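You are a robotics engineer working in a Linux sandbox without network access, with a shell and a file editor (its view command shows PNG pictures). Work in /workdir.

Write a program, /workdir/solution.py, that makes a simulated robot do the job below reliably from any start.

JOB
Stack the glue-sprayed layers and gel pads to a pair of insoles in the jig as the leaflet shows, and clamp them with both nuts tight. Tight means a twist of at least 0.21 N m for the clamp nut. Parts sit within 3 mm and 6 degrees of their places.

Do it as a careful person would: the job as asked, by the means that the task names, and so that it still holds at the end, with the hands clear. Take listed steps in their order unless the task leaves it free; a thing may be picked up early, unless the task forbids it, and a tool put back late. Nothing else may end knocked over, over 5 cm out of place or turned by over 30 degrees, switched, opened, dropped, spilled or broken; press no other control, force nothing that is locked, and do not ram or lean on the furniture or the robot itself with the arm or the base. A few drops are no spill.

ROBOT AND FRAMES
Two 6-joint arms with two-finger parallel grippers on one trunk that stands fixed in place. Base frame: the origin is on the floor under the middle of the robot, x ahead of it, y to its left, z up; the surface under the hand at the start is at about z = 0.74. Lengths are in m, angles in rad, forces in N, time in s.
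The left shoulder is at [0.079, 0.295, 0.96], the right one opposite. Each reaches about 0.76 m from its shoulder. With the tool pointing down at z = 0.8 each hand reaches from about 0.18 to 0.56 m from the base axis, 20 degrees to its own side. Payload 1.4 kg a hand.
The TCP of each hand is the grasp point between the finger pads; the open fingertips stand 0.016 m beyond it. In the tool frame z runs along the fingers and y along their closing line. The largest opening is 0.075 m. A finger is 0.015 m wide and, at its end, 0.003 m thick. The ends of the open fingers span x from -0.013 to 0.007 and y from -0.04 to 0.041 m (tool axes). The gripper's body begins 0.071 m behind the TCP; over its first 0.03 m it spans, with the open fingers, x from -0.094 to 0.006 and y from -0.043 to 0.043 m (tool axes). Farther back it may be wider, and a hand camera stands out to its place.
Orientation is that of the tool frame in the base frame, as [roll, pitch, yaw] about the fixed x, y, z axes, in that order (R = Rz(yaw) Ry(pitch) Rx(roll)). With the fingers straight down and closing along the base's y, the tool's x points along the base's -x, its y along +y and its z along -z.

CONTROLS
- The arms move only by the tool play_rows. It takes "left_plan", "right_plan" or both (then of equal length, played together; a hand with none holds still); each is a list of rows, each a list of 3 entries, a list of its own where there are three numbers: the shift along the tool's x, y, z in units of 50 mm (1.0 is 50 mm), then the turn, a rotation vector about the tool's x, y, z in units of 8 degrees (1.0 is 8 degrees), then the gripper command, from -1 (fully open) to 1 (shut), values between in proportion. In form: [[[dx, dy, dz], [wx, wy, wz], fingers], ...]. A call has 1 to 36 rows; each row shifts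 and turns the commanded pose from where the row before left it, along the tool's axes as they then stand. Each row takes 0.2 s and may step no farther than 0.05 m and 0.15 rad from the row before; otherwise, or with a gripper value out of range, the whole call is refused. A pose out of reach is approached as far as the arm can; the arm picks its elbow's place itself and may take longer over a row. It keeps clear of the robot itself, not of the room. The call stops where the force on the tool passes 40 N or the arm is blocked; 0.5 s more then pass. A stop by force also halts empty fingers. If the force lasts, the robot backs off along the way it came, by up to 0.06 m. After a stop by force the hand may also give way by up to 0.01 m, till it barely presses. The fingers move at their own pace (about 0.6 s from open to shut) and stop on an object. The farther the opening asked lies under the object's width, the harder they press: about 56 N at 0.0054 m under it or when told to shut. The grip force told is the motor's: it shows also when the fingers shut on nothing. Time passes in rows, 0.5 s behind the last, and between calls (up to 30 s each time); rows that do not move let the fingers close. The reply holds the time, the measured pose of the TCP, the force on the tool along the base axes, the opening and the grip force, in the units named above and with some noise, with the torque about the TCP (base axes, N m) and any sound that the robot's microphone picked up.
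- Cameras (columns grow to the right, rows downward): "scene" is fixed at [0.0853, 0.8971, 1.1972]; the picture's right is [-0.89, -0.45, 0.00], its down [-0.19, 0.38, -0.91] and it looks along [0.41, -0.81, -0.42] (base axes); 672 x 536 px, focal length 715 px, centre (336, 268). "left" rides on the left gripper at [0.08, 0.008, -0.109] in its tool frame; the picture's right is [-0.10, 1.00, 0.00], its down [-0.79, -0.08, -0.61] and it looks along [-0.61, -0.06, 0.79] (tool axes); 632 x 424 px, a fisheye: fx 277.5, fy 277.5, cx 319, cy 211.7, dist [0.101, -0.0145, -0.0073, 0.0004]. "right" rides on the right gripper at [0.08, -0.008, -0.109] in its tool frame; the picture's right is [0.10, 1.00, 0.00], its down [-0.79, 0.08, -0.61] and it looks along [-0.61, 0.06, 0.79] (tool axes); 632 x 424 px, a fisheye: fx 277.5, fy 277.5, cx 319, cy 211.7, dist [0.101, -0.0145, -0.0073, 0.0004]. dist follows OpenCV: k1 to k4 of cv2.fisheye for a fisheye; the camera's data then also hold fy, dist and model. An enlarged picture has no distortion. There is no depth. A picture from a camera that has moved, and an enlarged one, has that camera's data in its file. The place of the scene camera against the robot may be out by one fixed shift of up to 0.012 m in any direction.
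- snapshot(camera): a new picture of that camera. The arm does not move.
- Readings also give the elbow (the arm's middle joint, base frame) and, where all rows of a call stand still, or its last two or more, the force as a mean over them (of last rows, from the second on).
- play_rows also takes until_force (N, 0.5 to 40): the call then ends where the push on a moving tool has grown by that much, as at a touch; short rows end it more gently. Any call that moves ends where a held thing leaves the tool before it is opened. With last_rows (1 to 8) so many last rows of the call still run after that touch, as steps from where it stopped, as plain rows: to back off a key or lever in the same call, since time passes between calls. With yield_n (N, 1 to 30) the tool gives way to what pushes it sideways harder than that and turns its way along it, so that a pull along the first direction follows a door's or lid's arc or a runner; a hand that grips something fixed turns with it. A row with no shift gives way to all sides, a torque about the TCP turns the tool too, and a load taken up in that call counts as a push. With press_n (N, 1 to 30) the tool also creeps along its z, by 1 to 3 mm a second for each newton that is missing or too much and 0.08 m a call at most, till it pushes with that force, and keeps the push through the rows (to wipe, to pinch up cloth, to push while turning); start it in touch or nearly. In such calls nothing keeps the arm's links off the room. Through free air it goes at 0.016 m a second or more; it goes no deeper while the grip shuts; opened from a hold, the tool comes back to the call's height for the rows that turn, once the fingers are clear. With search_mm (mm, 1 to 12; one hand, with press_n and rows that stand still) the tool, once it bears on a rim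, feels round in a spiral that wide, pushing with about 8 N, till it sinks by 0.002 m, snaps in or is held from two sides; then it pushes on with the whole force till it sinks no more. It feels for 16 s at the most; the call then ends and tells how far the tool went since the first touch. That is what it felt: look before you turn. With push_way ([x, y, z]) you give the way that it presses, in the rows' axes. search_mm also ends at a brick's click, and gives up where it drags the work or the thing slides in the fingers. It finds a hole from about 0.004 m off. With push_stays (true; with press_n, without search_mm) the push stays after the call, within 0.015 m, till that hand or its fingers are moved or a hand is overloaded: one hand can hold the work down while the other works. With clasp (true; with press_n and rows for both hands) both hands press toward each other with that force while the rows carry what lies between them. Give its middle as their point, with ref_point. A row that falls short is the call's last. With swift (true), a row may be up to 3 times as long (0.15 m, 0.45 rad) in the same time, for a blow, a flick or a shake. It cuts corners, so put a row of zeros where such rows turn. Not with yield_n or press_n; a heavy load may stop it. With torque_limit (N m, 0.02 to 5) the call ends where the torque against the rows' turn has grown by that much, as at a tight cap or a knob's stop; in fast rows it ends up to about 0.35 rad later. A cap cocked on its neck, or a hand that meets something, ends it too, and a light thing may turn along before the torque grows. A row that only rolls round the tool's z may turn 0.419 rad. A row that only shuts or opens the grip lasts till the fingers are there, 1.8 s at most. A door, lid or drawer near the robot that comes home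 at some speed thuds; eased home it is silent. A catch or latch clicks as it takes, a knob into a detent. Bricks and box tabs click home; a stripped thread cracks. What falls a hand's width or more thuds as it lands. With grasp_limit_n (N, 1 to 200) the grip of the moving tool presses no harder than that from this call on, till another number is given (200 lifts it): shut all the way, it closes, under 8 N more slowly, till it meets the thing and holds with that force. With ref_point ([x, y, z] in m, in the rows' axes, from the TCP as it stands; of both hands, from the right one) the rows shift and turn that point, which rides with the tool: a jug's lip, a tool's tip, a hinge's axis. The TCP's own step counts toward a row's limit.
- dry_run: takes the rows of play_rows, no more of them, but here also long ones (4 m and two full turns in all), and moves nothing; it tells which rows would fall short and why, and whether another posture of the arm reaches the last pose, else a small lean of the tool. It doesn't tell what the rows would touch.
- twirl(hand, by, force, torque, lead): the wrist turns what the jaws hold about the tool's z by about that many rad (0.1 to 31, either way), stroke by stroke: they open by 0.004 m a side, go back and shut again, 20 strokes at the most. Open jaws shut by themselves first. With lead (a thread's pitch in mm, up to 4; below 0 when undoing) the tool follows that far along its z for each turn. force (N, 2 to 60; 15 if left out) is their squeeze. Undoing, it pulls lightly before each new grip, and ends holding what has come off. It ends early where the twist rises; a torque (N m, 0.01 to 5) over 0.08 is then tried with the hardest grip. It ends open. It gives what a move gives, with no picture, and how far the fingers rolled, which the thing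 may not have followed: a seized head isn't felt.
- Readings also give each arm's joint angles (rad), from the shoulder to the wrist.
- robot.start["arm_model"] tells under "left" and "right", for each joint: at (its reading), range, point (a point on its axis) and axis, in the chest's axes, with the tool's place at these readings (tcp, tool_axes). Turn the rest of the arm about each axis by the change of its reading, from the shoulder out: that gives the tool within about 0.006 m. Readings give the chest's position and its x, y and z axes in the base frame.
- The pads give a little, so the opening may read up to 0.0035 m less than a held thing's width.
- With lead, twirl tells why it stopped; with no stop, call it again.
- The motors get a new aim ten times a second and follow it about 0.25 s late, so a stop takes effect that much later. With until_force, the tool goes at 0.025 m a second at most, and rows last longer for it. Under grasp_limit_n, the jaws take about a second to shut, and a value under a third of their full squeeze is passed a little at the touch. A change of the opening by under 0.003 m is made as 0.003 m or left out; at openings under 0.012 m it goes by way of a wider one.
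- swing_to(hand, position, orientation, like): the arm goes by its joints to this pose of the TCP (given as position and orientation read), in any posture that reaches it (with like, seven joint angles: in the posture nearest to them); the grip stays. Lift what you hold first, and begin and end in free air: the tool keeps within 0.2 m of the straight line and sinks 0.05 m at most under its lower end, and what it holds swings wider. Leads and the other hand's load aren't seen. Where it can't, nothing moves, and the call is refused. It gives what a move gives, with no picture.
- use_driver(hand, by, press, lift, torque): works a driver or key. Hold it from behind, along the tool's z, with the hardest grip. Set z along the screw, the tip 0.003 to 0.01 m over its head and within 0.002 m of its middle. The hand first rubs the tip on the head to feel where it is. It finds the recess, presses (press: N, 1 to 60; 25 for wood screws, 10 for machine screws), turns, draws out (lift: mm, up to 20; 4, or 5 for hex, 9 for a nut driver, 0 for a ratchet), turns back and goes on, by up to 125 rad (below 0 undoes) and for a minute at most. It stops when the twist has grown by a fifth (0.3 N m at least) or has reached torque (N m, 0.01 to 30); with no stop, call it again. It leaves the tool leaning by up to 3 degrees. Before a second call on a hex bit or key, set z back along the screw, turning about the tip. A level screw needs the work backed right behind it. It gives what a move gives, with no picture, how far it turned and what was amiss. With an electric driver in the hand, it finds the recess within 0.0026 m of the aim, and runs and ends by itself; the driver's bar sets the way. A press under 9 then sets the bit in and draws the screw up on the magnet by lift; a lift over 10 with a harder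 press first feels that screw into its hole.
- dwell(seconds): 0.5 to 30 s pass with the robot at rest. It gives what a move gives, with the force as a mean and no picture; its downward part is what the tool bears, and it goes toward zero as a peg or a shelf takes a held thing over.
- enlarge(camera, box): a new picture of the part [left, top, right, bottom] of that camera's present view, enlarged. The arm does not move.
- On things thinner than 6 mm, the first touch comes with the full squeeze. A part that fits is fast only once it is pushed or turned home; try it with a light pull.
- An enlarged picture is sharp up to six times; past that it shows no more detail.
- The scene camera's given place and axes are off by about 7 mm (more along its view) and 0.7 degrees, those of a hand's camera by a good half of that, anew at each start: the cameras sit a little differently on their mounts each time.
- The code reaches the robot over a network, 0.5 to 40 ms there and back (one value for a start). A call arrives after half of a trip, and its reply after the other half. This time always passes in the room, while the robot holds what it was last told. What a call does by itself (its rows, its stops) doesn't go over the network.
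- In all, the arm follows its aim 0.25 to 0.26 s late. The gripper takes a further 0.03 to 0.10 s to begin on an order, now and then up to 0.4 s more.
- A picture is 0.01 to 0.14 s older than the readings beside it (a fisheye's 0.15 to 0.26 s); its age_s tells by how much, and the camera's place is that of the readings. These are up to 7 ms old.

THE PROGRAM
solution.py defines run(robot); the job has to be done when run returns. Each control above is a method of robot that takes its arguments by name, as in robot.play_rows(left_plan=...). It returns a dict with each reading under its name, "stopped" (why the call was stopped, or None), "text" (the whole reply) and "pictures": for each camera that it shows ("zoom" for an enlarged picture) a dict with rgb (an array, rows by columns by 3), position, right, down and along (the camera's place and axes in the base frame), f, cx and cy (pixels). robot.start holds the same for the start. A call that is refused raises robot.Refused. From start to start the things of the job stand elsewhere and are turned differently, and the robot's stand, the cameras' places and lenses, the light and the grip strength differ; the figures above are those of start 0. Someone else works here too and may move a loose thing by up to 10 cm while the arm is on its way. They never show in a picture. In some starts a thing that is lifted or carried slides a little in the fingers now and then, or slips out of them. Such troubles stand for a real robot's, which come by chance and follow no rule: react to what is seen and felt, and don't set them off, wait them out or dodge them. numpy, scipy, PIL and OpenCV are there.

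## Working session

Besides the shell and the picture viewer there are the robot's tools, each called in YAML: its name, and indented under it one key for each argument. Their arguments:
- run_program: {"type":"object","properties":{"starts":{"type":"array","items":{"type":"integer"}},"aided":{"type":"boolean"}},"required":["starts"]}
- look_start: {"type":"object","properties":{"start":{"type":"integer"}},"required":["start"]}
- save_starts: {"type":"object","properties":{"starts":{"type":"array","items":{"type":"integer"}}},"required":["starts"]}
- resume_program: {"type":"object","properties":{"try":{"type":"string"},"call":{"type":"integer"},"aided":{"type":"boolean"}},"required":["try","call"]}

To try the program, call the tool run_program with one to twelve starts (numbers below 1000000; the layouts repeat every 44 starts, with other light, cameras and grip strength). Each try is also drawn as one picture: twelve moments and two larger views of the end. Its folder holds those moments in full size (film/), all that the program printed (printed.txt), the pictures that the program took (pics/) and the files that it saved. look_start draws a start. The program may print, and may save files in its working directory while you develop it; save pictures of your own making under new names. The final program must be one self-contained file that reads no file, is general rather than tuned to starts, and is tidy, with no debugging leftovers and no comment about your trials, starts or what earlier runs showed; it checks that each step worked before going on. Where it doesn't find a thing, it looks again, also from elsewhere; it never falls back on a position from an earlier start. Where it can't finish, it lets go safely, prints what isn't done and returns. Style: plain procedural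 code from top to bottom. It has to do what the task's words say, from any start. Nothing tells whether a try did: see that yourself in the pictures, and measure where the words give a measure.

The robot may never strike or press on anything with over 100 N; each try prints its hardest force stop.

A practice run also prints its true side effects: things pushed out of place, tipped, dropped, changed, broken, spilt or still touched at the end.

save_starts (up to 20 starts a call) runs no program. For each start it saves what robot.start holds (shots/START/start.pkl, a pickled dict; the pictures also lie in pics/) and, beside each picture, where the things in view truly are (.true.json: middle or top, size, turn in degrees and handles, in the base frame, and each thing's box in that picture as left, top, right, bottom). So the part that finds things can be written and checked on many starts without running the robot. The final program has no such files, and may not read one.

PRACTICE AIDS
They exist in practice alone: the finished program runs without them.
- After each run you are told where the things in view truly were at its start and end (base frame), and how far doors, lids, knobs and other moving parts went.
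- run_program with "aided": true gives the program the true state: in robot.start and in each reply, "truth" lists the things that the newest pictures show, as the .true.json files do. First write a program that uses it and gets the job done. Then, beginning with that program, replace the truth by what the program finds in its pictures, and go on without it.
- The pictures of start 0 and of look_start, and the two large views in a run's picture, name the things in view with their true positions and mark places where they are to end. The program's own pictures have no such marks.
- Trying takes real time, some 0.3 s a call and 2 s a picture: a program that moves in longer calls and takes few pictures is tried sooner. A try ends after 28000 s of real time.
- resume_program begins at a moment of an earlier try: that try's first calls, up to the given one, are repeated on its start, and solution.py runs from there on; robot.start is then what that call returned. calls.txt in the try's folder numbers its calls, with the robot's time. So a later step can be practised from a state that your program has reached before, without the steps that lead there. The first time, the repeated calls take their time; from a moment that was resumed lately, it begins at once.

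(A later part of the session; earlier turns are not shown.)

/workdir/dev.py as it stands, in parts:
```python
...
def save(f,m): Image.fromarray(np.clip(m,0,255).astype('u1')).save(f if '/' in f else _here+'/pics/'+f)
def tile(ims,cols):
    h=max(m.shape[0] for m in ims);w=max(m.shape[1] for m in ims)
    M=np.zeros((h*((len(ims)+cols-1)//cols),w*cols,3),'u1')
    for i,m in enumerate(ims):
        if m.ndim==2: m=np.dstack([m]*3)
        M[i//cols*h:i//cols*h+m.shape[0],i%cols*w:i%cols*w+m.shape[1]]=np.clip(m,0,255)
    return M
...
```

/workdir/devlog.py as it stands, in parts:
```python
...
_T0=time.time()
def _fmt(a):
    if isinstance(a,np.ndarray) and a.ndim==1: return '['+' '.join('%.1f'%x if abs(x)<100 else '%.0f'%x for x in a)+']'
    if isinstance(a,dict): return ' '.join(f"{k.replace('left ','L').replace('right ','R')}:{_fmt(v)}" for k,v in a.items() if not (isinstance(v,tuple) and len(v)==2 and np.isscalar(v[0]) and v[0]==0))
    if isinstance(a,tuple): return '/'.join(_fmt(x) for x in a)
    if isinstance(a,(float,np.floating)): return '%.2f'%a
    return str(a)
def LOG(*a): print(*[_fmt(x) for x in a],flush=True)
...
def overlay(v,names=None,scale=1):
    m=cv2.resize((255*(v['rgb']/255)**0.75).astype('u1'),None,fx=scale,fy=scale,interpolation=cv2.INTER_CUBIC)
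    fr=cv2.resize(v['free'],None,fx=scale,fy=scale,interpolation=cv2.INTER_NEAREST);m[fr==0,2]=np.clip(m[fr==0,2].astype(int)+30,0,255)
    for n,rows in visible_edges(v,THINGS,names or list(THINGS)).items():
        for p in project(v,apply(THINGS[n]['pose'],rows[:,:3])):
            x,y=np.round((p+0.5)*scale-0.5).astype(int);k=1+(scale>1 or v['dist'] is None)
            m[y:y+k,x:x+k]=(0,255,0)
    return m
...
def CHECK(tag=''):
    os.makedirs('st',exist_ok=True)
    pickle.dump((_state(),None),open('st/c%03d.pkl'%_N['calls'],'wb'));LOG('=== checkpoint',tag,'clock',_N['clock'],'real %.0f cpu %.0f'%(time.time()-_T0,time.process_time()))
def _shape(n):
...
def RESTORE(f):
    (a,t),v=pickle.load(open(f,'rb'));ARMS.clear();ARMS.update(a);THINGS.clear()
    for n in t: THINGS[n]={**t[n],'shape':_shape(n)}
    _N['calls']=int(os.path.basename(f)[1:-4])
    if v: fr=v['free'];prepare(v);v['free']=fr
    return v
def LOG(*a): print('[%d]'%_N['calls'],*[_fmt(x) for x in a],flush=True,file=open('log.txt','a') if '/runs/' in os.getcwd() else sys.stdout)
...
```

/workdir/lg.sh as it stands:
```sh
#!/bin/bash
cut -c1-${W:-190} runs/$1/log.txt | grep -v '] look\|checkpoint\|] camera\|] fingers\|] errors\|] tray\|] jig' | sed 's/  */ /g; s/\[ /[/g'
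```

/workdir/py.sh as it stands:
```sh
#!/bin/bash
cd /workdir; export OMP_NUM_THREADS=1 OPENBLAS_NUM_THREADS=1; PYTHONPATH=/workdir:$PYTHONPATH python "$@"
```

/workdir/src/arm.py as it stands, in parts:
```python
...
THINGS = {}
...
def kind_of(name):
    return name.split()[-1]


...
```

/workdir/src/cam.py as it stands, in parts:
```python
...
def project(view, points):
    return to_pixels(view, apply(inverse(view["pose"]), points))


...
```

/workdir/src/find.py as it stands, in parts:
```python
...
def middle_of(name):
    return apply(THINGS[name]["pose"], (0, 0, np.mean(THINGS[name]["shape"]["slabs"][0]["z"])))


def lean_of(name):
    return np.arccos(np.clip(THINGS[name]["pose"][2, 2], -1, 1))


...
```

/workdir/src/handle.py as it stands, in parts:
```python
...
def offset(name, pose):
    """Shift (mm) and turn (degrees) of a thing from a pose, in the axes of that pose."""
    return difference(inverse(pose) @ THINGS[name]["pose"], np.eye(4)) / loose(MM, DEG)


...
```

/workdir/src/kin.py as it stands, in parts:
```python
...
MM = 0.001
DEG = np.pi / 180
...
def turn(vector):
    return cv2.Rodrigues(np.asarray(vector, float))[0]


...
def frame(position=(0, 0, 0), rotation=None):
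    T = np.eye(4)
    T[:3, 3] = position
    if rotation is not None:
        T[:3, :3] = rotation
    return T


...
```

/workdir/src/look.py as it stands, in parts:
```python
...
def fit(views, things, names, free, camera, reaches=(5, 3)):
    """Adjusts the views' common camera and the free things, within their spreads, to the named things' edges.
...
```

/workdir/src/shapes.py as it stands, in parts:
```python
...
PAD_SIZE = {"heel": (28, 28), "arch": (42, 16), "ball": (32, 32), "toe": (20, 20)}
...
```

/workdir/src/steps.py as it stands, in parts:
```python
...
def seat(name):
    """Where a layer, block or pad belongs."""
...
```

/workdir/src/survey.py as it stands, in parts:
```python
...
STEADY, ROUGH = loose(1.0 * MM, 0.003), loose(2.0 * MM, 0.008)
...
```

```bash
cd /workdir; sed -i 's/def _fmt(a):/def _fmt(a):\n    if isinstance(a,list): return "("+" ".join(_fmt(x) for x in a)+")"/' devlog.py; W=150 ./lg.sh 033_start3 | grep -v 'settled\|] pad\|hover\|BEFORE\|SAID\|grasp\|twist' | head -150
```

```text
[29] seeds left nut 0.62/[345 322] 0.10/[321 82.2] 0.10/[325 122] 0.09/[375 152]
[35] EXAMINE left nut [0.6289657354354858, 0.6399068832397461] [-0.8 0.5 0.9] 0.93 272 0.98 [354 321 7.7] lean 47.91 120.04
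[38] seeds right nut 0.62/[323 -102] 0.10/[319 32.2] 0.10/[367 36.2] 0.10/[365 8.2]
[44] EXAMINE right nut [0.6415519118309021, 0.6297058463096619] [0.5 0.3 2.1] 0.75 266 0.64 [322 -102 8.4] lean 1.20 10.57
[46] seeds bar 0.30/[343 30.2] 0.29/[345 54.2] 0.27/[341 6.2] 0.25/[347 78.2]
[50] EXAMINE bar [0.37841498851776123, 0.2827688753604889] [-0.3 1.7 2.6] 0.93 663 0.97 [347 65.9 2.0] lean 8.78 85.38
[54] GRIP bar 21.60
[56] MISHAP stopped in row 9 (right hand): the held thing left the tool; the commanded pose is now the measured one
[60] seeds bar 0.35/[442 -73.7] 0.33/[446 -49.7] 0.31/[436 -99.7] 0.29/[452 -25.7]
[64] EXAMINE bar [0.3555695116519928, 0.35740092396736145] [-0.4 3.4 8.3] 0.88 698 0.95 [440 -78.7 12.0] lean 3.22 79.13
[68] GRIP bar 21.60
[71] LOAD bar 163/0.99 [0.4 -0.0 1.1 0.0 1.4 0.0] 21.60
[72] PUT bar [1.9 1.1 1.4 -0.1 0.0 0.3]
[78] GRIP rod 7.20
[83] GRIP rod 7.20
[84] haul [-18.5 0.1 0.0] left:[-8.5 0.6 -0.3] right:[-7.4 -0.8 0.3] left:4.00 right:4.00
[85] haul [-33.3 0.1 0.0] left:[-27.2 1.5 -0.4] right:[-26.0 -0.3 0.1] left:5.00 right:5.11
[86] haul [-48.1 0.2 0.0] left:[-45.1 2.4 -0.4] right:[-43.7 0.3 -0.0] left:5.61 right:5.84
[87] haul [-48.1 0.2 0.0] left:[-47.6 2.6 -0.4] right:[-46.6 0.1 0.0] left:5.90 right:6.28
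[95] JIG AT [476 54.4] -4.60 753/0.85
[99] GRIP left board 47.80
[102] LOAD left board 120/0.90 [-0.3 -0.1 -0.3 0.7 2.2 -1.1] 47.80
[105] LOAD left board 100/0.99 [-0.3 -0.1 -0.3 0.1 2.4 -1.0] 47.80
[105] DOWN left board [-1.6 0.2 2.8 0.7 0.2 -0.2] [16.5 17.1]
[108] PLACED left board [-2.3 0.1 -0.0 0.0 -0.0 -0.3] 207/0.89
[113] GRIP right board 47.80
[116] LOAD right board 116/0.92 [-1.6 0.1 -1.1 0.7 0.1 0.6] 47.50
[119] LOAD right board 95/0.97 [-1.6 0.2 -1.2 1.0 0.2 0.5] 47.50
[119] DOWN right board [-1.6 -0.2 3.1 -0.5 0.2 0.3] [16.7 17.5]
[122] PLACED right board [-2.2 -0.3 -0.0 -0.0 0.0 0.2] 212/0.96
[129] GRIP left foam 47.80
[130] MISHAP stopped in row 7 (left hand): the held thing left the tool; the commanded pose is now the measured one
[134] seeds left foam 0.21/[588 352] 0.13/[558 352] 0.10/[534 350] 0.10/[606 378]
[138] EXAMINE left foam [0.29494085907936096, 0.25218892097473145] [3.1 -0.4 -4.2] 0.87 794 1.00 [584 352 17.6] lean 0.37 -1.89
[142] GRIP left foam 47.80
[145] LOAD left foam 334/0.95 [1.1 -0.1 1.3 -0.2 1.6 -2.0] 47.80
[148] LOAD left foam 317/0.89 [1.1 -0.1 1.3 0.1 1.7 -2.0] 47.80
[148] DOWN left foam [-1.8 0.2 1.8 -0.2 0.2 -0.1] [18.5 19.0]
[151] PLACED left foam [-1.8 -0.0 -0.0 -0.0 0.0 -0.0] 427/0.98
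[157] GRIP right foam 48.00
[160] LOAD right foam 339/0.95 [0.0 -0.0 -1.2 0.7 2.9 1.5] 47.80
[167] LOAD right foam 316/0.93 [-0.0 -0.0 -1.1 0.6 4.1 1.6] 47.80
[167] DOWN right foam [-0.8 0.6 2.2 0.2 1.4 0.2] [17.0 21.4]
[170] PLACED right foam [-0.3 0.0 -0.0 0.0 0.0 0.6] 434/0.96
[178] GRIP left arch 15.40
[181] LOAD left arch 49/0.86 [0.2 -0.1 -0.3 0.0 -1.0 0.0] 15.10
[189] PLACED left arch [0.6 0.1 0.0 -0.0 -0.0 -0.0] 148/0.68 [-1.6 0.2 0.0 -0.0 0.0 0.2]
[196] GRIP right arch 15.40
[199] LOAD right arch 52/0.92 [-0.2 -0.3 -1.7 0.0 0.4 0.0] 15.40
[207] PLACED right arch [-0.5 -0.5 -0.0 -0.0 -0.0 -0.2] 168/0.70 [-1.2 0.3 -0.0 -0.0 -0.0 0.2]
[217] GRIP left heel 27.10
[220] LOAD left heel 62/0.98 [-1.2 -0.1 2.1 0.0 -1.4 0.0] 27.10
[229] PLACED left heel [-0.0 -0.0 0.0 -0.0 -0.0 0.0] 126/0.90 [-1.5 0.7 0.0 -0.0 0.0 0.4]
[236] GRIP right heel 27.10
[239] LOAD right heel 62/0.97 [-0.6 0.2 0.4 0.0 -1.5 0.0] 27.10
[246] PLACED right heel [0.4 -0.1 0.0 0.0 0.0 0.0] 126/0.46 [-1.7 -0.3 -0.0 -0.0 -0.0 -0.3]
[256] GRIP left toe 19.00
[259] LOAD left toe 35/0.91 [-2.9 -0.2 0.7 0.0 -0.7 0.0] 19.00
[267] PLACED left toe [-0.2 -0.4 0.0 -0.0 -0.0 0.0] 82/0.55 [-1.5 0.5 0.0 -0.0 -0.0 0.3]
[273] GRIP right toe 19.20
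[276] LOAD right toe 39/0.97 [-0.2 0.0 0.4 0.0 -0.4 0.0] 19.20
[285] PLACED right toe [0.2 -0.5 0.0 0.0 -0.0 -0.0] 82/0.63 [-1.1 0.1 -0.0 -0.0 0.0 -0.4]
[292] GRIP left ball 31.20
[295] LOAD left ball 72/0.88 [-0.4 -0.3 -1.0 0.0 -2.2 0.0] 31.20
[304] PLACED left ball [-0.5 -0.0 -0.0 -0.0 -0.0 0.0] 140/0.81 [-1.4 0.6 0.0 -0.0 -0.0 0.4]
[311] GRIP right ball 31.20
[314] LOAD right ball 73/0.95 [0.4 0.1 0.4 0.0 -0.0 0.0] 31.20
[321] PLACED right ball [-0.2 -0.5 -0.0 -0.0 0.0 0.0] 134/0.66 [-1.0 0.4 -0.0 -0.0 0.0 0.2]
[327] GRIP left cover 47.80
[330] LOAD left cover 123/0.82 [0.2 -0.2 0.1 1.5 2.7 -1.4] 47.80
[334] LOAD left cover 108/0.93 [0.3 -0.0 0.6 -0.2 3.2 -1.3] 47.80
[334] DOWN left cover [-1.6 0.6 2.3 1.8 0.7 0.1] [23.3 25.4]
[337] PLACED left cover [-2.1 0.4 -0.0 0.0 -0.0 0.0] 201/0.86
[342] GRIP right cover 47.80
[345] LOAD right cover 117/0.99 [-0.4 -0.0 0.4 0.5 -0.1 0.8] 47.50
[349] LOAD right cover 109/0.97 [-0.3 0.0 0.2 1.0 -0.0 0.6] 47.50
[349] DOWN right cover [-2.2 0.3 4.4 -0.7 0.3 0.4] [25.9 26.8]
[352] PLACED right cover [-1.1 0.2 0.0 -0.0 0.0 0.3] 207/0.79
[358] GRIP left block 48.00
[361] LOAD left block 99/0.84 [-0.1 -0.0 -1.1 0.4 0.4 -0.7] 48.00
[365] LOAD left block 94/0.80 [-0.2 -0.1 -1.2 0.6 0.2 -0.6] 48.00
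[365] DOWN left block [-1.8 -0.6 1.3 -0.3 0.1 -0.2] [26.2 26.3]
[368] PLACED left block [-1.6 -0.4 -0.0 -0.0 0.0 0.2] 211/0.92
[373] GRIP right block 47.50
[374] MISHAP stopped in row 7 (right hand): the held thing left the tool; the commanded pose is now the measured one
[378] seeds right block 0.32/[376 -178] 0.22/[376 -152] 0.20/[378 -202] 0.18/[378 -128]
[382] EXAMINE right block [0.31096020340919495, 0.3215848505496979] [-0.0 -1.1 6.9] 0.91 454 0.96 [375 -179 8.9] lean 0.88 -85.09
[387] GRIP right block 47.80
[390] LOAD right block 115/0.95 [-1.9 -0.0 1.3 1.1 -0.1 2.4] 47.80
[395] LOAD right block 112/0.88 [-2.0 -0.0 1.5 0.8 -0.1 2.6] 47.80
[395] DOWN right block [-1.0 0.0 4.2 0.2 -0.1 0.1] [29.5 29.0]
[398] PLACED right block [0.6 -0.6 -0.0 0.0 0.0 0.1] 226/0.81
[402] GRIP bar 21.40
[405] LOAD bar 159/0.76 [1.9 0.1 -0.4 0.0 0.0 0.0] 21.10
[407] LOAD bar 160/0.80 [1.9 0.0 -0.4 0.0 -0.0 0.0] 21.10
[408] slip [-3.7 0.2 -0.8 -9.6 -9.3 89.6]
[409] slip [2.1 -2.0 0.1 -9.7 -9.7 89.3]
[410] slip [3.8 -1.1 -0.7 -0.6 -0.3 89.6]
[411] slip [6.5 4.0 -1.2 0.3 -1.9 89.4]
[411] MISHAP the bar hasn't gone over the stud
[415] LOAD bar 151/0.80 [4.3 -0.6 -4.2 0.0 0.9 0.0] 21.10
[417] LOAD bar 151/0.77 [4.3 -0.6 -4.2 0.0 0.8 0.0] 21.10
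[419] slip [-2.9 1.5 0.5 -9.4 -9.7 89.6]
[420] slip [-0.0 0.1 -4.0 -9.4 -9.4 89.6]
[421] slip [0.7 0.2 -6.9 -0.2 0.3 89.8]
[422] slip [0.5 1.1 -22.0 0.1 0.1 89.7]
[425] PLACED bar [1.2 0.8 1.3 -0.3 0.4 -0.3] 249/0.89
[437] GRIP left nut 29.00
[437] nut lean left 0.00
[440] LOAD left nut 96/0.80 [0.0 -0.1 1.4 0.0 1.0 -0.0] 29.00
[441] PUT left nut [0.8 1.3 1.0 -0.1 -0.3 0.3]
[444] STOOD left nut 133/0.98 [0.8 1.1 0.0]
[449] GRIP left nut 28.80
[452] LOAD left nut 94/0.96 [0.7 -0.1 -0.4 -0.0 0.4 -0.0] 28.80
[454] LOAD left nut 94/0.98 [0.6 -0.1 -0.3 -0.0 0.3 -0.0] 28.80
[455] slip [-3.4 0.4 -1.2 0.2 -15.9 0.0]
[456] slip [0.5 1.6 -3.6 0.1 -15.8 0.2]
[457] slip [1.4 0.8 -7.5 0.4 -0.2 -0.1]
[458] slip [0.8 1.4 -8.6 0.3 -0.1 -0.1]
[458] range 4.00 -113.77 76.23
[464] REGRIP 133/0.85 53.49 28.80 66.19
[472] REGRIP 134/0.81 54.12 26.90 -13.13
[498] REGRIP 133/0.86 53.27 28.80 72.90
[504] REGRIP 133/0.35 53.21 27.10 1.61
[529] REGRIP 133/0.71 52.23 26.90 57.78
[535] REGRIP 133/0.89 51.99 26.90 65.75
[541] REGRIP 133/0.92 51.42 26.90 64.09
[547] REGRIP 133/0.66 51.75 28.80 2.91
[572] REGRIP 133/0.83 50.98 28.80 58.58
[578] REGRIP 134/0.71 51.42 28.80 -2.53
[603] REGRIP 133/0.82 50.34 28.80 54.29
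[609] REGRIP 133/0.93 49.88 28.60 64.66
[615] REGRIP 133/0.95 49.25 28.30 64.11
[621] REGRIP 134/0.76 49.16 28.60 4.12
[646] REGRIP 133/0.86 48.45 28.60 59.13
[653] REGRIP 133/0.75 48.49 28.80 -10.95
[679] REGRIP 133/0.80 48.01 27.10 75.15
[685] REGRIP 122/0.89 47.22 26.90 65.51
[691] REGRIP 122/0.47 46.78 26.90 4.44
[716] REGRIP 124/0.78 46.38 26.90 59.85
[722] REGRIP 122/0.89 45.84 26.90 64.99
[728] REGRIP 121/0.93 45.40 26.90 64.61
[734] REGRIP 122/0.93 45.00 26.90 64.20
[741] REGRIP 122/0.58 45.60 27.10 -17.18
[757] GRIP right nut 29.00
[760] LOAD right nut 109/0.87 [0.3 -0.0 0.0 -0.0 0.5 0.0] 29.00
[762] LOAD right nut 109/0.88 [0.4 0.0 -0.1 -0.0 0.5 0.0] 29.00
[770] slip [3.9 -0.8 9.5 0.1 -18.0 -0.1]
[771] slip [11.2 -2.0 9.7 -0.3 -18.4 0.6]
[772] slip [13.0 -1.7 8.6 -0.7 -3.0 0.3]
```

```bash
cd /workdir && grep checkpoint runs/033_start3/log.txt | sed 's/=== checkpoint//' | tr '\n' ';'; echo; grep checkpoint runs/033_start22/log.txt | tail -4; W=150 ./lg.sh 033_start3 | sed -n '/^\[464\]/,/^\[482\]/p;/^\[734\]/,$p' | cut -c1-250 | head -70; grep -m2 'SAID.*torque\|SAID.*twist' runs/033_start3/log.txt
```

```text
[26]  survey clock 37.60 real 48 cpu 11;[35]  left nut clock 55.00 real 65 cpu 15;[44]  right nut clock 75.80 real 85 cpu 19;[73]  bar clock 149.20 real 148 cpu 27;[95]  pulled clock 191.40 real 179 cpu 29;[108]  left board clock 218.00 real 202 cpu 29;[122]  right board clock 248.20 real 226 cpu 30;[151]  left foam clock 311.10 real 278 cpu 35;[170]  right foam clock 347.50 real 318 cpu 36;[189]  left arch clock 381.90 real 358 cpu 37;[207]  right arch clock 416.90 real 399 cpu 38;[229]  left heel clock 455.60 real 437 cpu 39;[246]  right heel clock 488.60 real 472 cpu 39;[267]  left toe clock 526.00 real 509 cpu 40;[285]  right toe clock 560.10 real 555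 cpu 41;[304]  left ball clock 595.30 real 601 cpu 42;[321]  right ball clock 628.50 real 645 cpu 43;[337]  left cover clock 663.10 real 679 cpu 44;[352]  right cover clock 695.10 real 713 cpu 45;[368]  left block clock 731.40 real 751 cpu 46;[398]  right block clock 803.10 real 821 cpu 50;[425]  bar clock 853.80 real 904 cpu 51;[444]  left nut clock 890.70 real 934 cpu 52;[750]  left nut clock 1387.60 real 2998 cpu 61;[752]  right nut clock 1393.30 real 3001 cpu 61;
[453] === checkpoint bar clock 901.00 real 935 cpu 57
[467] === checkpoint left nut clock 932.70 real 960 cpu 59
[1095] === checkpoint left nut clock 1856.60 real 3936 cpu 78
[1097] === checkpoint right nut clock 1862.20 real 3939 cpu 78
[464] REGRIP 133/0.85 53.49 28.80 66.19
[465] SAID ['stopped in row 4 (left hand): the torque grew by the amount asked; the commanded pose is now the measured one']
[471] settled 2 [1.9 -0.8 1.6]
[472] REGRIP 134/0.81 54.12 26.90 -13.13
[473] twist 0.08 -13.51 26.90
[474] twist 0.11 -14.95 26.90
[475] twist 0.12 -16.93 26.90
[476] twist 0.09 -18.64 26.90
[477] twist 0.11 -20.25 26.90
[478] twist 0.09 -22.14 26.90
[479] twist 0.09 -23.47 26.90
[480] twist 0.04 -25.41 26.90
[481] twist 0.07 -27.24 26.90
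[482] twist 0.03 -28.60 26.90
[734] REGRIP 122/0.93 45.00 26.90 64.20
[735] SAID ['stopped in row 16 (left hand): the torque grew by the amount asked; the commanded pose is now the measured one']
[740] settled 1 [0.2 2.3 -1.5]
[741] REGRIP 122/0.58 45.60 27.10 -17.18
[742] twist 0.05 -17.43 27.10
[743] twist 0.10 -18.67 27.10
[744] twist 0.13 -20.68 27.10
[745] twist 0.25 -21.47 27.10
[746] twist 0.37 -22.14 26.90
[747] twist 0.51 -22.85 26.90
[748] twist 0.63 -23.46 26.90
[749] twist 0.82 -24.14 27.10
[755] BEFORE right nut 134/0.98
[756] settled 0 [-0.5 -0.2 0.4]
[757] GRIP right nut 29.00
[760] LOAD right nut 109/0.87 [0.3 -0.0 0.0 -0.0 0.5 0.0] 29.00
[762] LOAD right nut 109/0.88 [0.4 0.0 -0.1 -0.0 0.5 0.0] 29.00
[769] settled 6 [7.3 -0.3 5.4]
[770] slip [3.9 -0.8 9.5 0.1 -18.0 -0.1]
[771] slip [11.2 -2.0 9.7 -0.3 -18.4 0.6]
[772] slip [13.0 -1.7 8.6 -0.7 -3.0 0.3]
[773] slip [12.2 -2.1 7.0 -0.9 -2.7 -0.0]
[773] MISHAP the right nut hasn't gone over the stud
[777] LOAD right nut 111/0.85 [0.3 0.0 0.0 -0.0 0.7 0.0] 29.00
[779] LOAD right nut 111/0.88 [0.4 -0.0 -0.2 -0.0 0.7 0.0] 29.00
[786] settled 6 [6.3 -0.6 4.4]
[787] slip [3.3 -1.3 8.8 -0.2 -17.5 -0.1]
[788] slip [8.4 -1.7 9.2 -0.6 -17.9 0.4]
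[789] slip [9.5 -2.2 7.8 -0.4 -2.1 -0.0]
[790] slip [9.5 -2.2 6.1 -0.7 -2.0 -0.1]
[790] MISHAP the right nut hasn't gone over the stud
[794] LOAD right nut 118/0.86 [0.8 -0.0 -0.5 -0.0 6.0 0.0] 29.00
[796] LOAD right nut 116/0.82 [1.2 -0.1 -1.2 -0.0 6.1 0.0] 29.00
[803] settled 6 [5.6 -0.8 5.4]
[804] slip [3.5 -1.7 9.7 -0.3 -17.7 0.2]
[805] slip [8.4 -1.4 9.4 -0.4 -18.1 0.2]
[806] slip [9.5 -1.0 8.3 -0.4 -2.2 0.1]
[807] slip [9.7 -1.0 7.1 -0.4 -2.2 0.0]
[807] MISHAP the right nut hasn't gone over the stud
[811] LOAD right nut 117/0.86 [0.9 -0.1 -0.9 -0.0 6.5 0.0] 29.00
[813] LOAD right nut 117/0.82 [1.4 -0.0 -1.4 -0.0 7.1 0.0] 29.00
[820] settled 6 [5.1 -0.7 5.3]
[821] slip [2.4 -1.0 9.6 -0.3 -17.7 0.3]
[822] slip [7.8 -0.9 9.5 -0.3 -18.0 0.3]
[823] slip [11.0 -1.2 8.3 -0.7 -2.4 0.4]
[824] slip [10.3 -1.9 7.7 -0.7 -2.3 0.4]
[824] MISHAP the right nut hasn't gone over the stud
[825] UNFINISHED the right nut isn't in place
[465] SAID ['stopped in row 4 (left hand): the torque grew by the amount asked; the commanded pose is now the measured one']
[499] SAID ['stopped in row 22 (left hand): the torque grew by the amount asked; the commanded pose is now the measured one']
```

View /workdir/runs/033_start3/film.png

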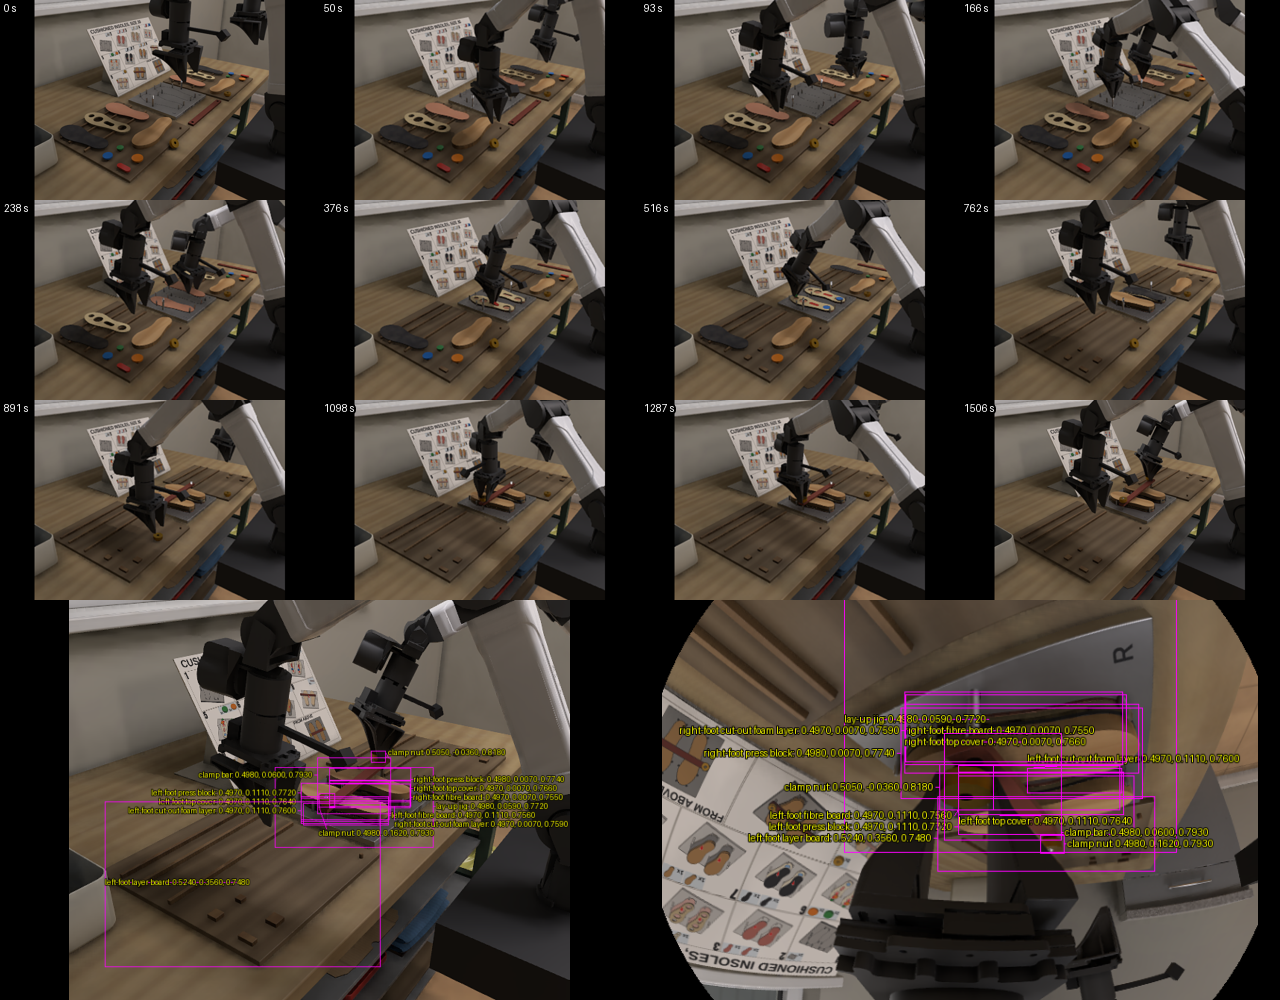

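```bash
cd /workdir && ls -l --time-style=+%T runs/033_start3/st | awk '{print $6,$7}' | grep v | awk -F'[ v.]' '$3>445' | tr '\n' ' ' | sed 's/.pkl//g'; echo; for s in 3 15 22 26; do echo "== $s"; W=150 ./lg.sh 033_start$s | grep -B3 'PLACED.*\(arch\|heel\|toe\|ball\)' | grep -v '^--' | sed 's/^\[[0-9]*\] pad //' | awk '{ if ($0 ~ /PLACED/) print $1,$3,$4,$11; else printf "%s %s %s | ", $1,$2,$3 }'; done
```

```text
03:49:11 v447 03:49:20 v452 03:49:23 v454 03:51:02 v463 03:51:26 v469 03:53:58 v496 03:54:49 v503 03:57:23 v528 03:58:32 v534 03:59:36 v540 04:00:48 v546 04:03:12 v571 04:04:09 v577 04:06:30 v602 04:07:28 v608 04:09:07 v614 04:10:03 v620 04:12:31 v645 04:13:17 v651 04:15:52 v677 04:16:54 v684 04:18:01 v690 04:20:22 v715 04:21:07 v721 04:21:40 v727 04:22:23 v733 04:22:57 v739 04:23:39 v755 04:23:50 v760 04:23:56 v762 04:25:16 v777 04:25:23 v779 04:26:49 v794 04:27:00 v796 04:28:02 v811 04:28:08 v813 
== 3
[1.7 -0.1 5.6 | [0.9 0.7 6.8 | [0.6 0.0 4.0 | [189] left arch 148/0.68
[3.8 0.8 9.5 | [-1.0 -1.2 6.5 | [-1.5 0.1 5.4 | [207] right arch 168/0.70
[2.1 -0.1 4.0 | [1.2 0.5 5.4 | [1.4 -0.6 2.4 | [229] left heel 126/0.90
[0.2 0.1 5.9 | [0.7 -0.1 6.5 | [-5.7 1.2 3.9 | [246] right heel 126/0.46
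[3.4 1.1 4.6 | [1.9 1.9 4.7 | [1.3 1.0 4.8 | [267] left toe 82/0.55
[2.4 0.7 3.6 | [2.0 0.5 4.7 | [1.7 1.7 4.0 | [285] right toe 82/0.63
[2.8 -0.3 6.2 | [0.2 0.4 6.5 | [0.5 -1.0 4.3 | [304] left ball 140/0.81
[2.1 1.1 6.2 | [0.9 -0.1 5.7 | [0.9 1.5 3.6 | [321] right ball 134/0.66
== 15
[2.1 -0.3 11.3 | [2.4 0.1 11.8 | [-1.4 -0.1 9.3 | [199] left arch 174/0.74
[3.3 1.2 7.4 | [-0.3 -0.8 6.3 | [-0.2 0.1 3.1 | [218] right arch 174/0.76
[3.6 0.1 5.1 | [1.9 1.0 5.2 | [1.4 1.3 3.7 | [236] left heel 128/0.56
[2.9 -0.6 5.3 | [1.2 -0.5 5.6 | [0.9 0.4 2.7 | [253] right heel 126/0.70
[4.9 -0.5 6.5 | [3.1 -0.1 7.7 | [0.3 -0.7 6.4 | [271] left toe 82/0.98
[3.3 0.1 3.8 | [0.3 -0.4 2.7 | [-1.6 0.9 2.3 | [290] right toe 82/0.78
[1.6 0.2 2.1 | [1.7 0.6 5.1 | [3.1 -0.6 5.4 | [306] left ball 140/0.79
[1.4 -1.2 6.6 | [1.0 -0.5 5.6 | [1.2 0.4 2.2 | [325] right ball 136/0.95
== 22
[2.9 -0.1 9.3 | [-0.1 0.9 6.7 | [-0.2 0.8 3.8 | [242] left arch 172/0.74
[-1.5 -2.5 9.9 | [-1.5 -2.5 10.3 | [-6.6 -2.2 6.5 | [258] right arch 176/0.39
[3.8 0.1 7.1 | [1.0 0.5 6.1 | [0.0 -0.8 5.7 | [277] left heel 130/0.52
[3.0 0.9 5.9 | [1.1 -0.1 6.6 | [-2.5 1.0 5.9 | [297] right heel 128/0.52
[4.4 0.9 5.4 | [-0.1 0.7 5.0 | [0.7 -0.2 3.8 | [315] left toe 82/0.70
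[2.0 0.3 5.2 | [1.8 0.1 5.2 | [1.2 -0.9 4.8 | [333] right toe 84/0.85
[2.3 0.7 6.3 | [1.6 1.1 6.2 | [1.4 -0.0 5.0 | [354] left ball 144/0.71
[2.7 1.1 5.3 | [2.3 0.2 5.9 | [2.1 0.1 4.1 | [371] right ball 136/0.59
== 26
[1.8 -0.3 8.0 | [0.6 -0.1 6.9 | [-1.0 -1.2 5.6 | [188] left arch 168/0.74
[2.2 -0.5 9.3 | [-0.3 -0.9 8.4 | [-2.3 0.9 5.8 | [207] right arch 178/0.76
[3.0 0.3 5.5 | [1.9 0.8 5.7 | [1.7 -0.1 5.0 | [227] left heel 118/0.75
```

```bash
cd /workdir && cat > /tmp/m.py <<'E'
from dev import *
ims=[]
for s,k,n in ((3,246,'right heel'),(15,271,'left toe'),(22,258,'right arch'),(26,207,'right arch'),(22,297,'right heel'),(22,277,'left heel'),(3,267,'left toe'),(15,236,'left heel'),(3,189,'left arch'),(15,325,'right ball')):
    v=RESTORE(f'runs/033_start{s}/st/v{k:03d}.pkl')
    c=project(v,middle_of(n)).astype(int);m=overlay(v,[n]);m=np.pad(m,((200,200),(200,200),(0,0)))[c[1]+50:c[1]+350,c[0]+50:c[0]+350].copy()
    cv2.putText(m,f'{s} {k}',(5,20),0,0.7,(255,255,0),2);ims.append(m)
save('a.png',tile(ims,5))
E
./py.sh /tmp/m.py;  W=170 ./lg.sh 033_start26 | sed -n '/^\[228\]/,$p' | head -24
```

```text
(no output)
```

View /workdir/pics/a.png

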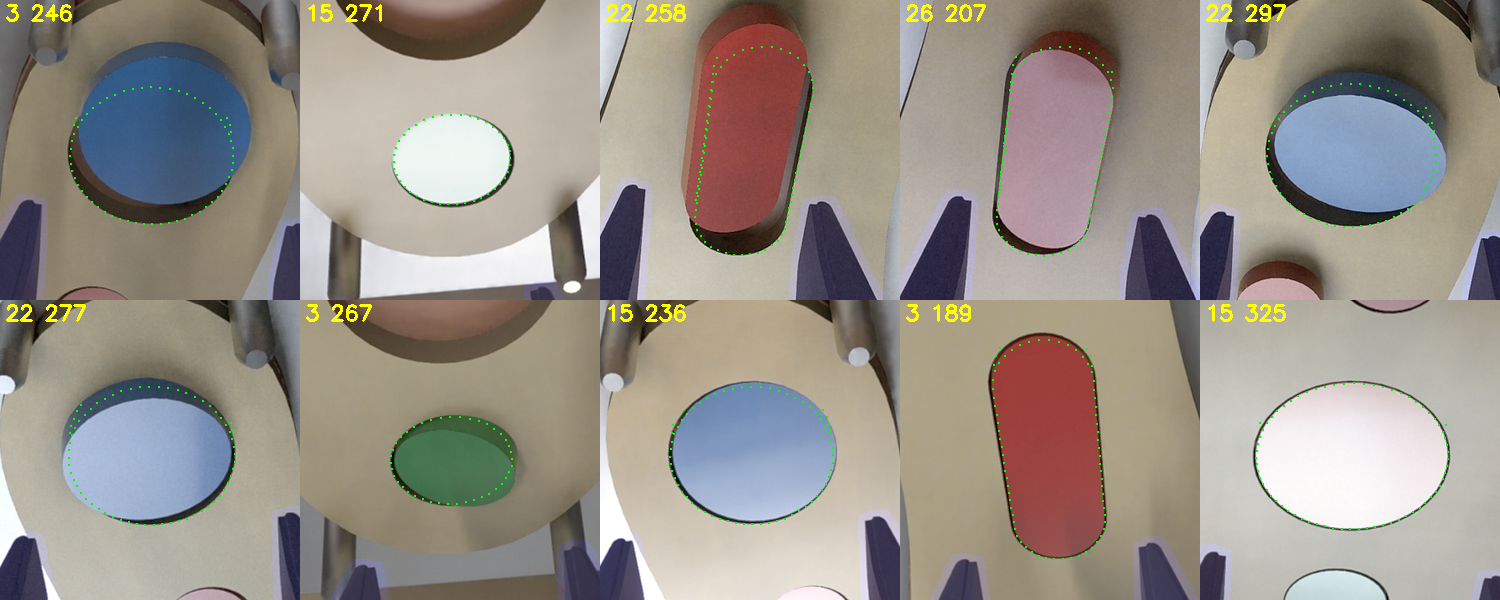

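```bash
cd /workdir && cat > /tmp/m.py <<'E'
from dev import *
import re
def pad_pose(v,n):
    S=seat(n);L,W=PAD_SIZE[kind_of(n)];res=[]
    guesses=[S]
    for a in np.arange(8)*np.pi/4:
        d=np.array([np.cos(a),np.sin(a),0]);ang=5/np.hypot(L*d[0],W*d[1]) if L==W else 5/(W+(L-W)*abs(d[0]))
        for o in (1.2,4): guesses.append(S@frame(d*o*MM+[0,0,2.5*MM],turn(np.cross(d,[0,0,1])*ang)))
    for g in guesses:
        THINGS[n]['pose']=g
        c,s=fit([v],THINGS,[n],{n:np.array([1e-3,1e-3,.5e-3,.05,.05,.05 if L>W else 1e-6])},STEADY/1000,(14,8,4,3))[0][n]
        res.append((s,c,THINGS[n]['pose']))
    b=max(res,key=lambda r:(r[0]-0.5)*r[1]);THINGS[n]['pose']=b[2]
    return res[0][:2],b[:2]
ims=[]
for s in (3,15,22,26):
  for k,n in re.findall(r'\[(\d+)\] PLACED (\w+ (?:arch|heel|toe|ball))',open(f'runs/033_start{s}/log.txt').read()):
    k=int(k);v=RESTORE(f'runs/033_start{s}/st/v{k:03d}.pkl')
    t=time.time();r=pad_pose(v,n);LOG(s,n,r,offset(n,seat(n)),time.time()-t)
    c=project(v,middle_of(n)).astype(int);m=overlay(v,[n]);m=np.pad(m,((200,200),(200,200),(0,0)))[c[1]+70:c[1]+330,c[0]+90:c[0]+310].copy()
    cv2.putText(m,f'{s} {k} {lean_of(n)/DEG:.0f}',(5,20),0,0.7,(255,255,0),2);ims.append(m)
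save('a.png',tile(ims,9))
E
./py.sh /tmp/m.py;  W=170 ./lg.sh 033_start26 | tail -28 | head -14
```

```text
[189] 3 left arch 0.92/71/0.99/85 [-2.3 0.6 3.6 3.0 0.5 -0.1] 0.46
[207] 3 right arch 0.97/86/0.98/86 [-2.6 0.0 2.7 -1.3 1.3 -0.0] 0.34
[229] 3 left heel 0.81/63/0.95/62 [-1.4 -0.2 2.2 -1.5 1.0 -0.1] 0.37
[246] 3 right heel 0.43/65/0.53/62 [-1.2 -0.2 2.3 2.5 2.3 -0.0] 0.26
[267] 3 left toe 0.51/41/0.95/42 [-0.9 1.1 2.2 11.7 6.1 -0.4] 0.25
[285] 3 right toe 0.95/41/0.98/41 [-2.1 -0.3 1.4 1.0 -1.1 -0.2] 0.33
[304] 3 left ball 0.94/70/0.94/70 [-0.4 -0.0 -0.0 0.3 -0.6 -0.0] 0.36
[321] 3 right ball 1.00/66/1.00/66 [-0.0 0.3 -0.1 -0.2 0.1 0.0] 0.61
[199] 15 left arch 0.99/86/0.99/86 [-0.3 0.1 -0.1 1.5 -0.9 -0.5] 0.32
[218] 15 right arch 0.88/86/0.96/85 [-1.7 -0.4 1.9 -3.8 0.4 1.2] 0.35
[236] 15 left heel 0.93/61/0.93/61 [-0.0 0.3 -0.3 -0.5 -0.8 0.0] 0.69
[253] 15 right heel 0.93/61/0.95/62 [-1.1 -0.6 2.0 -1.6 0.6 -0.0] 0.57
[271] 15 left toe 1.00/41/1.00/41 [-0.4 -0.3 -0.1 -0.4 0.3 -0.0] 0.28
[290] 15 right toe 1.00/41/1.00/41 [0.2 -0.2 -0.0 0.1 0.7 0.0] 0.30
[306] 15 left ball 0.99/71/0.99/71 [-0.2 -0.0 -0.1 0.1 0.2 -0.0] 0.33
[325] 15 right ball 0.99/68/0.99/68 [0.1 0.0 -0.1 -0.1 0.0 0.0] 0.32
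[242] 22 left arch 0.76/86/0.99/85 [-2.7 0.6 3.6 1.0 1.0 0.5] 0.34
[258] 22 right arch 0.42/55/0.58/84 [-4.4 -2.3 2.4 -7.4 8.6 0.6] 0.32
[277] 22 left heel 0.61/61/0.97/78 [-1.4 -0.6 2.4 -4.3 10.6 -0.4] 0.34
[297] 22 right heel 0.52/83/0.98/83 [-3.2 1.5 3.1 6.1 16.1 -0.6] 0.37
[315] 22 left toe 1.00/41/1.00/41 [0.1 0.1 -0.1 -0.1 0.3 0.0] 0.30
[333] 22 right toe 0.79/42/0.88/41 [-1.8 -0.2 1.7 -2.5 -1.6 0.2] 0.32
[354] 22 left ball 0.94/70/0.94/70 [-0.2 0.3 -0.3 -0.1 -0.4 0.0] 0.33
[371] 22 right ball 0.63/70/0.91/75 [-0.4 -0.7 1.8 -5.9 5.2 -0.0] 0.35
[188] 26 left arch 0.96/85/0.98/85 [-3.3 0.1 3.3 0.5 1.3 -1.1] 0.32
[207] 26 right arch 0.68/75/1.00/95 [-1.8 1.4 2.6 14.2 6.5 -1.5] 0.37
[227] 26 left heel 1.00/59/1.00/59 [-0.3 -0.2 -0.1 -0.1 0.0 0.0] 0.32
[237] MISHAP the right heel doesn't sit right in the fingers
[241] seeds right heel 1.34/[463 13.9] 0.24/[431 -140] 0.23/[423 65.9] 0.22/[427 -64.1]
[247] EXAMINE right heel [0.2186495065689087, 0.22412116825580597] [-0.4 0.1 5.1] 0.22 166 0.27 [425 -65.1 12.5] lean 1.56 -35.73
[253] EXAMINE right heel [0.2163195163011551, 0.2499905824661255] [-1.9 1.2 5.5] 0.24 99 0.37 [431 -141 4.7] lean 27.65 35.93
[255] seeds right heel 0.77/[465 11.9] 0.26/[521 114] 0.23/[507 160] 0.22/[431 -140]
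[261] EXAMINE right heel [0.21910786628723145, 0.24891513586044312] [5.9 1.4 4.3] 0.28 109 0.53 [423 -141 4.3] lean 51.21 64.41
[261] grasp right heel 28.00 0.00
[263] BEFORE right heel 60/0.53
[263] MISHAP the right heel isn't where it was
[267] seeds right heel 1.34/[464 13.8] 0.22/[432 -142] 0.21/[506 -20.2] 0.21/[426 -64.2]
[273] EXAMINE right heel [0.2210673689842224, 0.2536446452140808] [7.4 -0.4 -4.9] 0.25 137 0.33 [422 -140 15.4] lean 44.30 32.17
[279] EXAMINE right heel [0.21765610575675964, 0.22610628604888916] [-0.2 -1.1 0.3] 0.22 154 0.35 [425 -63.8 14.1] lean 11.05 -43.91
[281] seeds right heel 0.98/[464 11.8] 0.23/[430 -140] 0.22/[422 67.8] 0.21/[516 108]
[287] EXAMINE right heel [0.2120465487241745, 0.251859188079834] [-1.5 -0.6 9.4] 0.24 102 0.40 [430 -141 4.4] lean 27.59 47.05
```

View /workdir/pics/a.png

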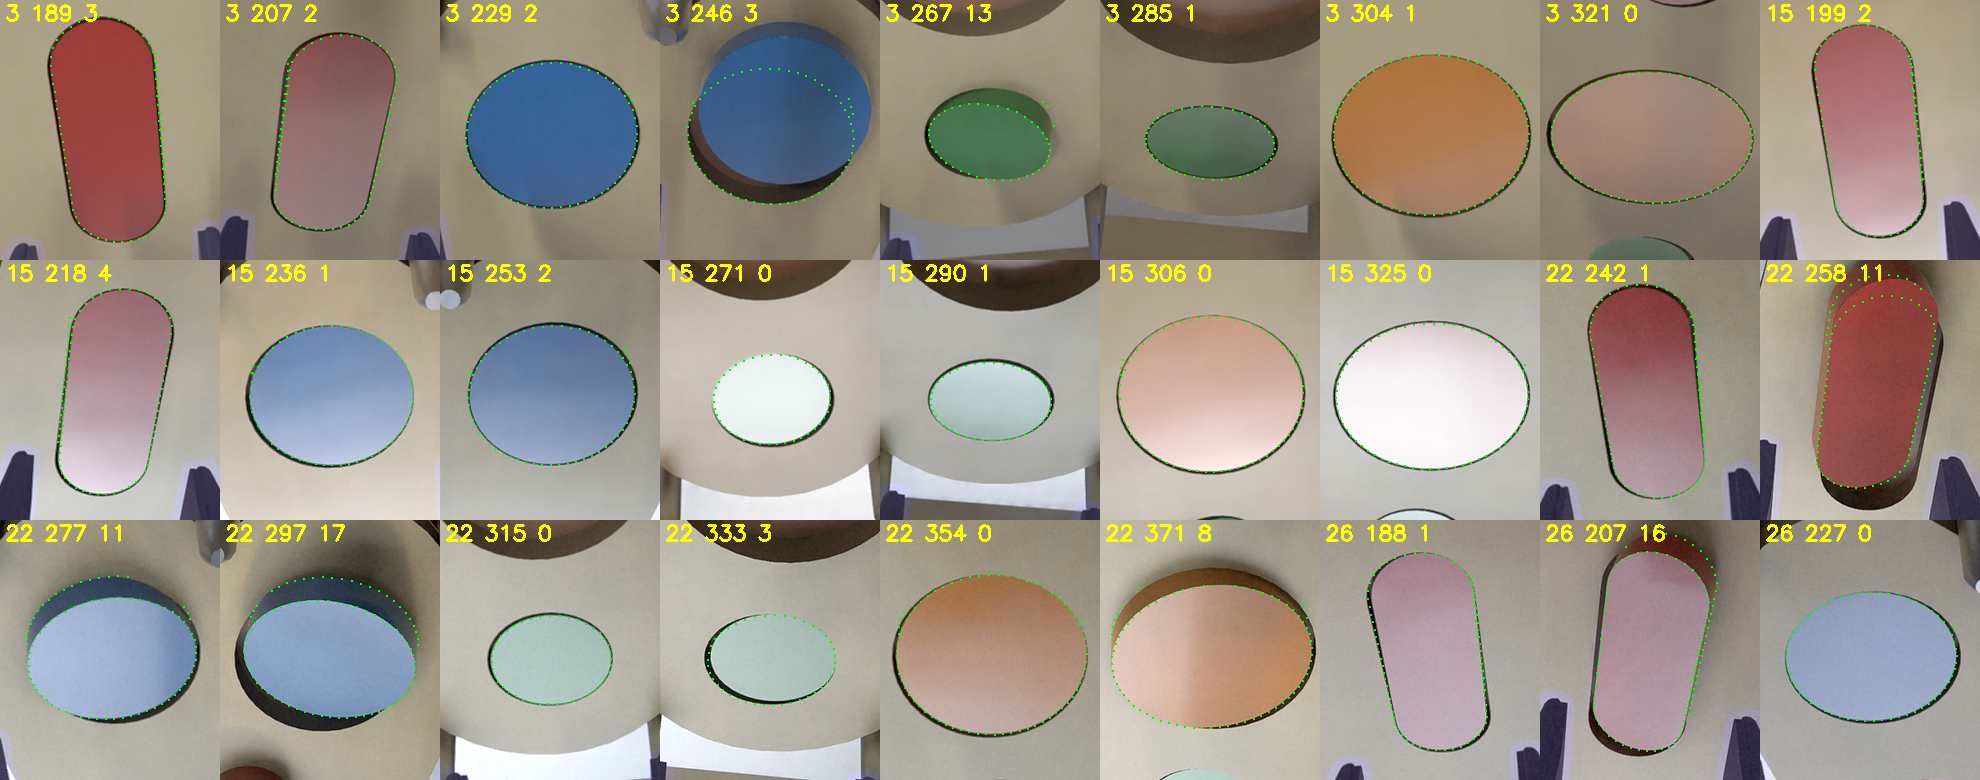

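```bash
cd /workdir && cat > rng.sh <<'E'
#!/bin/bash
W=${W:-170} ./lg.sh $1 | awk -F'[][]' -v a=$2 -v b=$3 '$2>=a && $2<=b' | grep -v "${4:-SAID}"
E
chmod +x rng.sh; ./rng.sh 033_start26 228 238; echo; ./rng.sh 033_start22 27 130 'SAID\|settled\|haul'; echo; ./rng.sh 033_start15 326 350; ./rng.sh 033_start15 0 325 | grep -A3 MISHAP; ls runs/033_start26/st | tr '\n' ' ' | grep -o 'v2[23][0-9]' | tr '\n' ' '
```

```text
[229] grasp right heel 8.00 0.00
[231] BEFORE right heel 84/0.99
[233] settled 1 [-1.3 0.3 0.7]
[234] GRIP right heel 22.40
[237] LOAD right heel 83/0.69 [13.9 -0.4 16.1 0.0 17.8 0.0] 0.00
[237] MISHAP the right heel doesn't sit right in the fingers

[29] seeds left nut 0.35/[380 268] 0.09/[414 50.2] 0.09/[460 60.2] 0.08/[406 84.2]
[35] EXAMINE left nut [0.4095204770565033, 0.453814834356308] [3.0 -0.2 -1.8] 0.80 324 0.93 [390 270 13.6] lean 89.84 -84.20
[38] seeds right nut 0.55/[414 -83.8] 0.11/[488 -69.8] 0.10/[426 -11.8] 0.10/[414 40.2]
[44] EXAMINE right nut [0.5850930213928223, 0.5638251304626465] [0.2 0.8 1.0] 0.84 272 0.85 [415 -82.7 0.5] lean 0.26 18.64
[44] nut grasp 18.64 0.00 0.00
[46] BEFORE right nut 134/0.09
[46] MISHAP the right nut isn't where it was
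[50] seeds right nut 0.55/[395 -26.1] 0.13/[469 -8.1] 0.10/[491 -78.1] 0.10/[463 37.9]
[56] EXAMINE right nut [0.5926394462585449, 0.5685222744941711] [1.0 1.1 -1.2] 0.83 266 0.82 [396 -24.7 0.2] lean 0.43 48.08
[56] nut grasp 18.08 0.00 0.00
[58] BEFORE right nut 134/0.99
[65] GRIP right nut 27.20
[65] nut lean left 0.00
[68] LOAD right nut 88/1.00 [0.0 -0.0 -0.1 -0.0 0.9 0.0] 27.20
[69] PUT right nut [1.5 -1.2 0.3 -0.4 -0.0 0.3]
[72] STOOD right nut 133/0.99 [1.4 -1.3 0.0]
[75] seeds bar 0.30/[448 -3.8] 0.27/[442 20.2] 0.27/[454 -27.8] 0.25/[460 -51.8]
[79] EXAMINE bar [0.33031895756721497, 0.31843486428260803] [-2.3 -1.7 -0.6] 0.52 689 0.55 [476 6.0 5.0] lean 23.06 103.70
[79] grasp bar 6.00 0.00
[81] BEFORE bar 267/0.48
[81] MISHAP the bar isn't where it was
[85] seeds bar 0.36/[448 -0.6] 0.33/[442 23.4] 0.31/[454 -24.6] 0.29/[436 47.4]
[89] EXAMINE bar [0.3280351758003235, 0.33986565470695496] [-1.2 -0.6 6.6] 0.91 646 0.94 [451 0.5 2.3] lean 13.99 -76.55
[89] grasp bar 20.00 0.00
[91] BEFORE bar 188/0.57
[96] GRIP bar 0.00
[97] MISHAP the fingers missed the bar
[101] seeds bar 0.37/[439 -5.5] 0.34/[433 18.5] 0.31/[445 -29.5] 0.30/[429 42.5]
[105] EXAMINE bar [0.3394510746002197, 0.3309767544269562] [8.4 -3.5 3.6] 0.91 639 0.96 [441 -0.8 0.5] lean 6.85 -77.18
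[105] grasp bar 6.00 0.00
[107] BEFORE bar 194/0.84
[109] GRIP bar 21.80
[112] LOAD bar 127/0.96 [0.0 -0.1 -0.9 0.0 0.7 0.0] 21.80
[113] PUT bar [1.2 -0.5 1.7 -0.0 -0.3 0.1]
[114] grasp jig 24.00 0.00
[120] GRIP rod 7.10
[120] grasp jig 26.00 0.00
[125] GRIP rod 7.10

[327] grasp left cover 0.00 0.00
[329] BEFORE left cover 203/0.93
[331] settled 1 [-0.4 0.3 -0.8]
[332] GRIP left cover 48.30
[333] MISHAP stopped in row 10 (left hand): the held thing left the tool; the commanded pose is now the measured one
[337] seeds left cover 0.46/[623 588] 0.43/[597 588] 0.35/[647 586] 0.33/[573 586]
[341] EXAMINE left cover [0.33581113815307617, 0.43455520272254944] [-6.1 8.9 -18.0] 0.41 278 0.61 [611 556 51.8] lean 29.47 9.30
[341] grasp left cover 42.00 0.00
[343] BEFORE left cover 231/0.35
[343] MISHAP the left cover isn't where it was
[347] seeds left cover 0.49/[606 715] 0.47/[588 699] 0.45/[694 577] 0.45/[670 573]
[153] MISHAP stopped in row 13 (right hand): the held thing left the tool; the commanded pose is now the measured one
[157] seeds right foam 0.14/[500 71.5] 0.12/[534 -78.5] 0.11/[420 -42.5] 0.11/[470 67.5]
[161] EXAMINE right foam [0.11317402869462967, 0.1637098640203476] [-0.5 0.6 0.1] 0.82 774 0.98 [518 -58.1 28.4] lean 14.56 9.33
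[161] grasp right foam 2.00 0.00
v226 v227 v231 v237 
```

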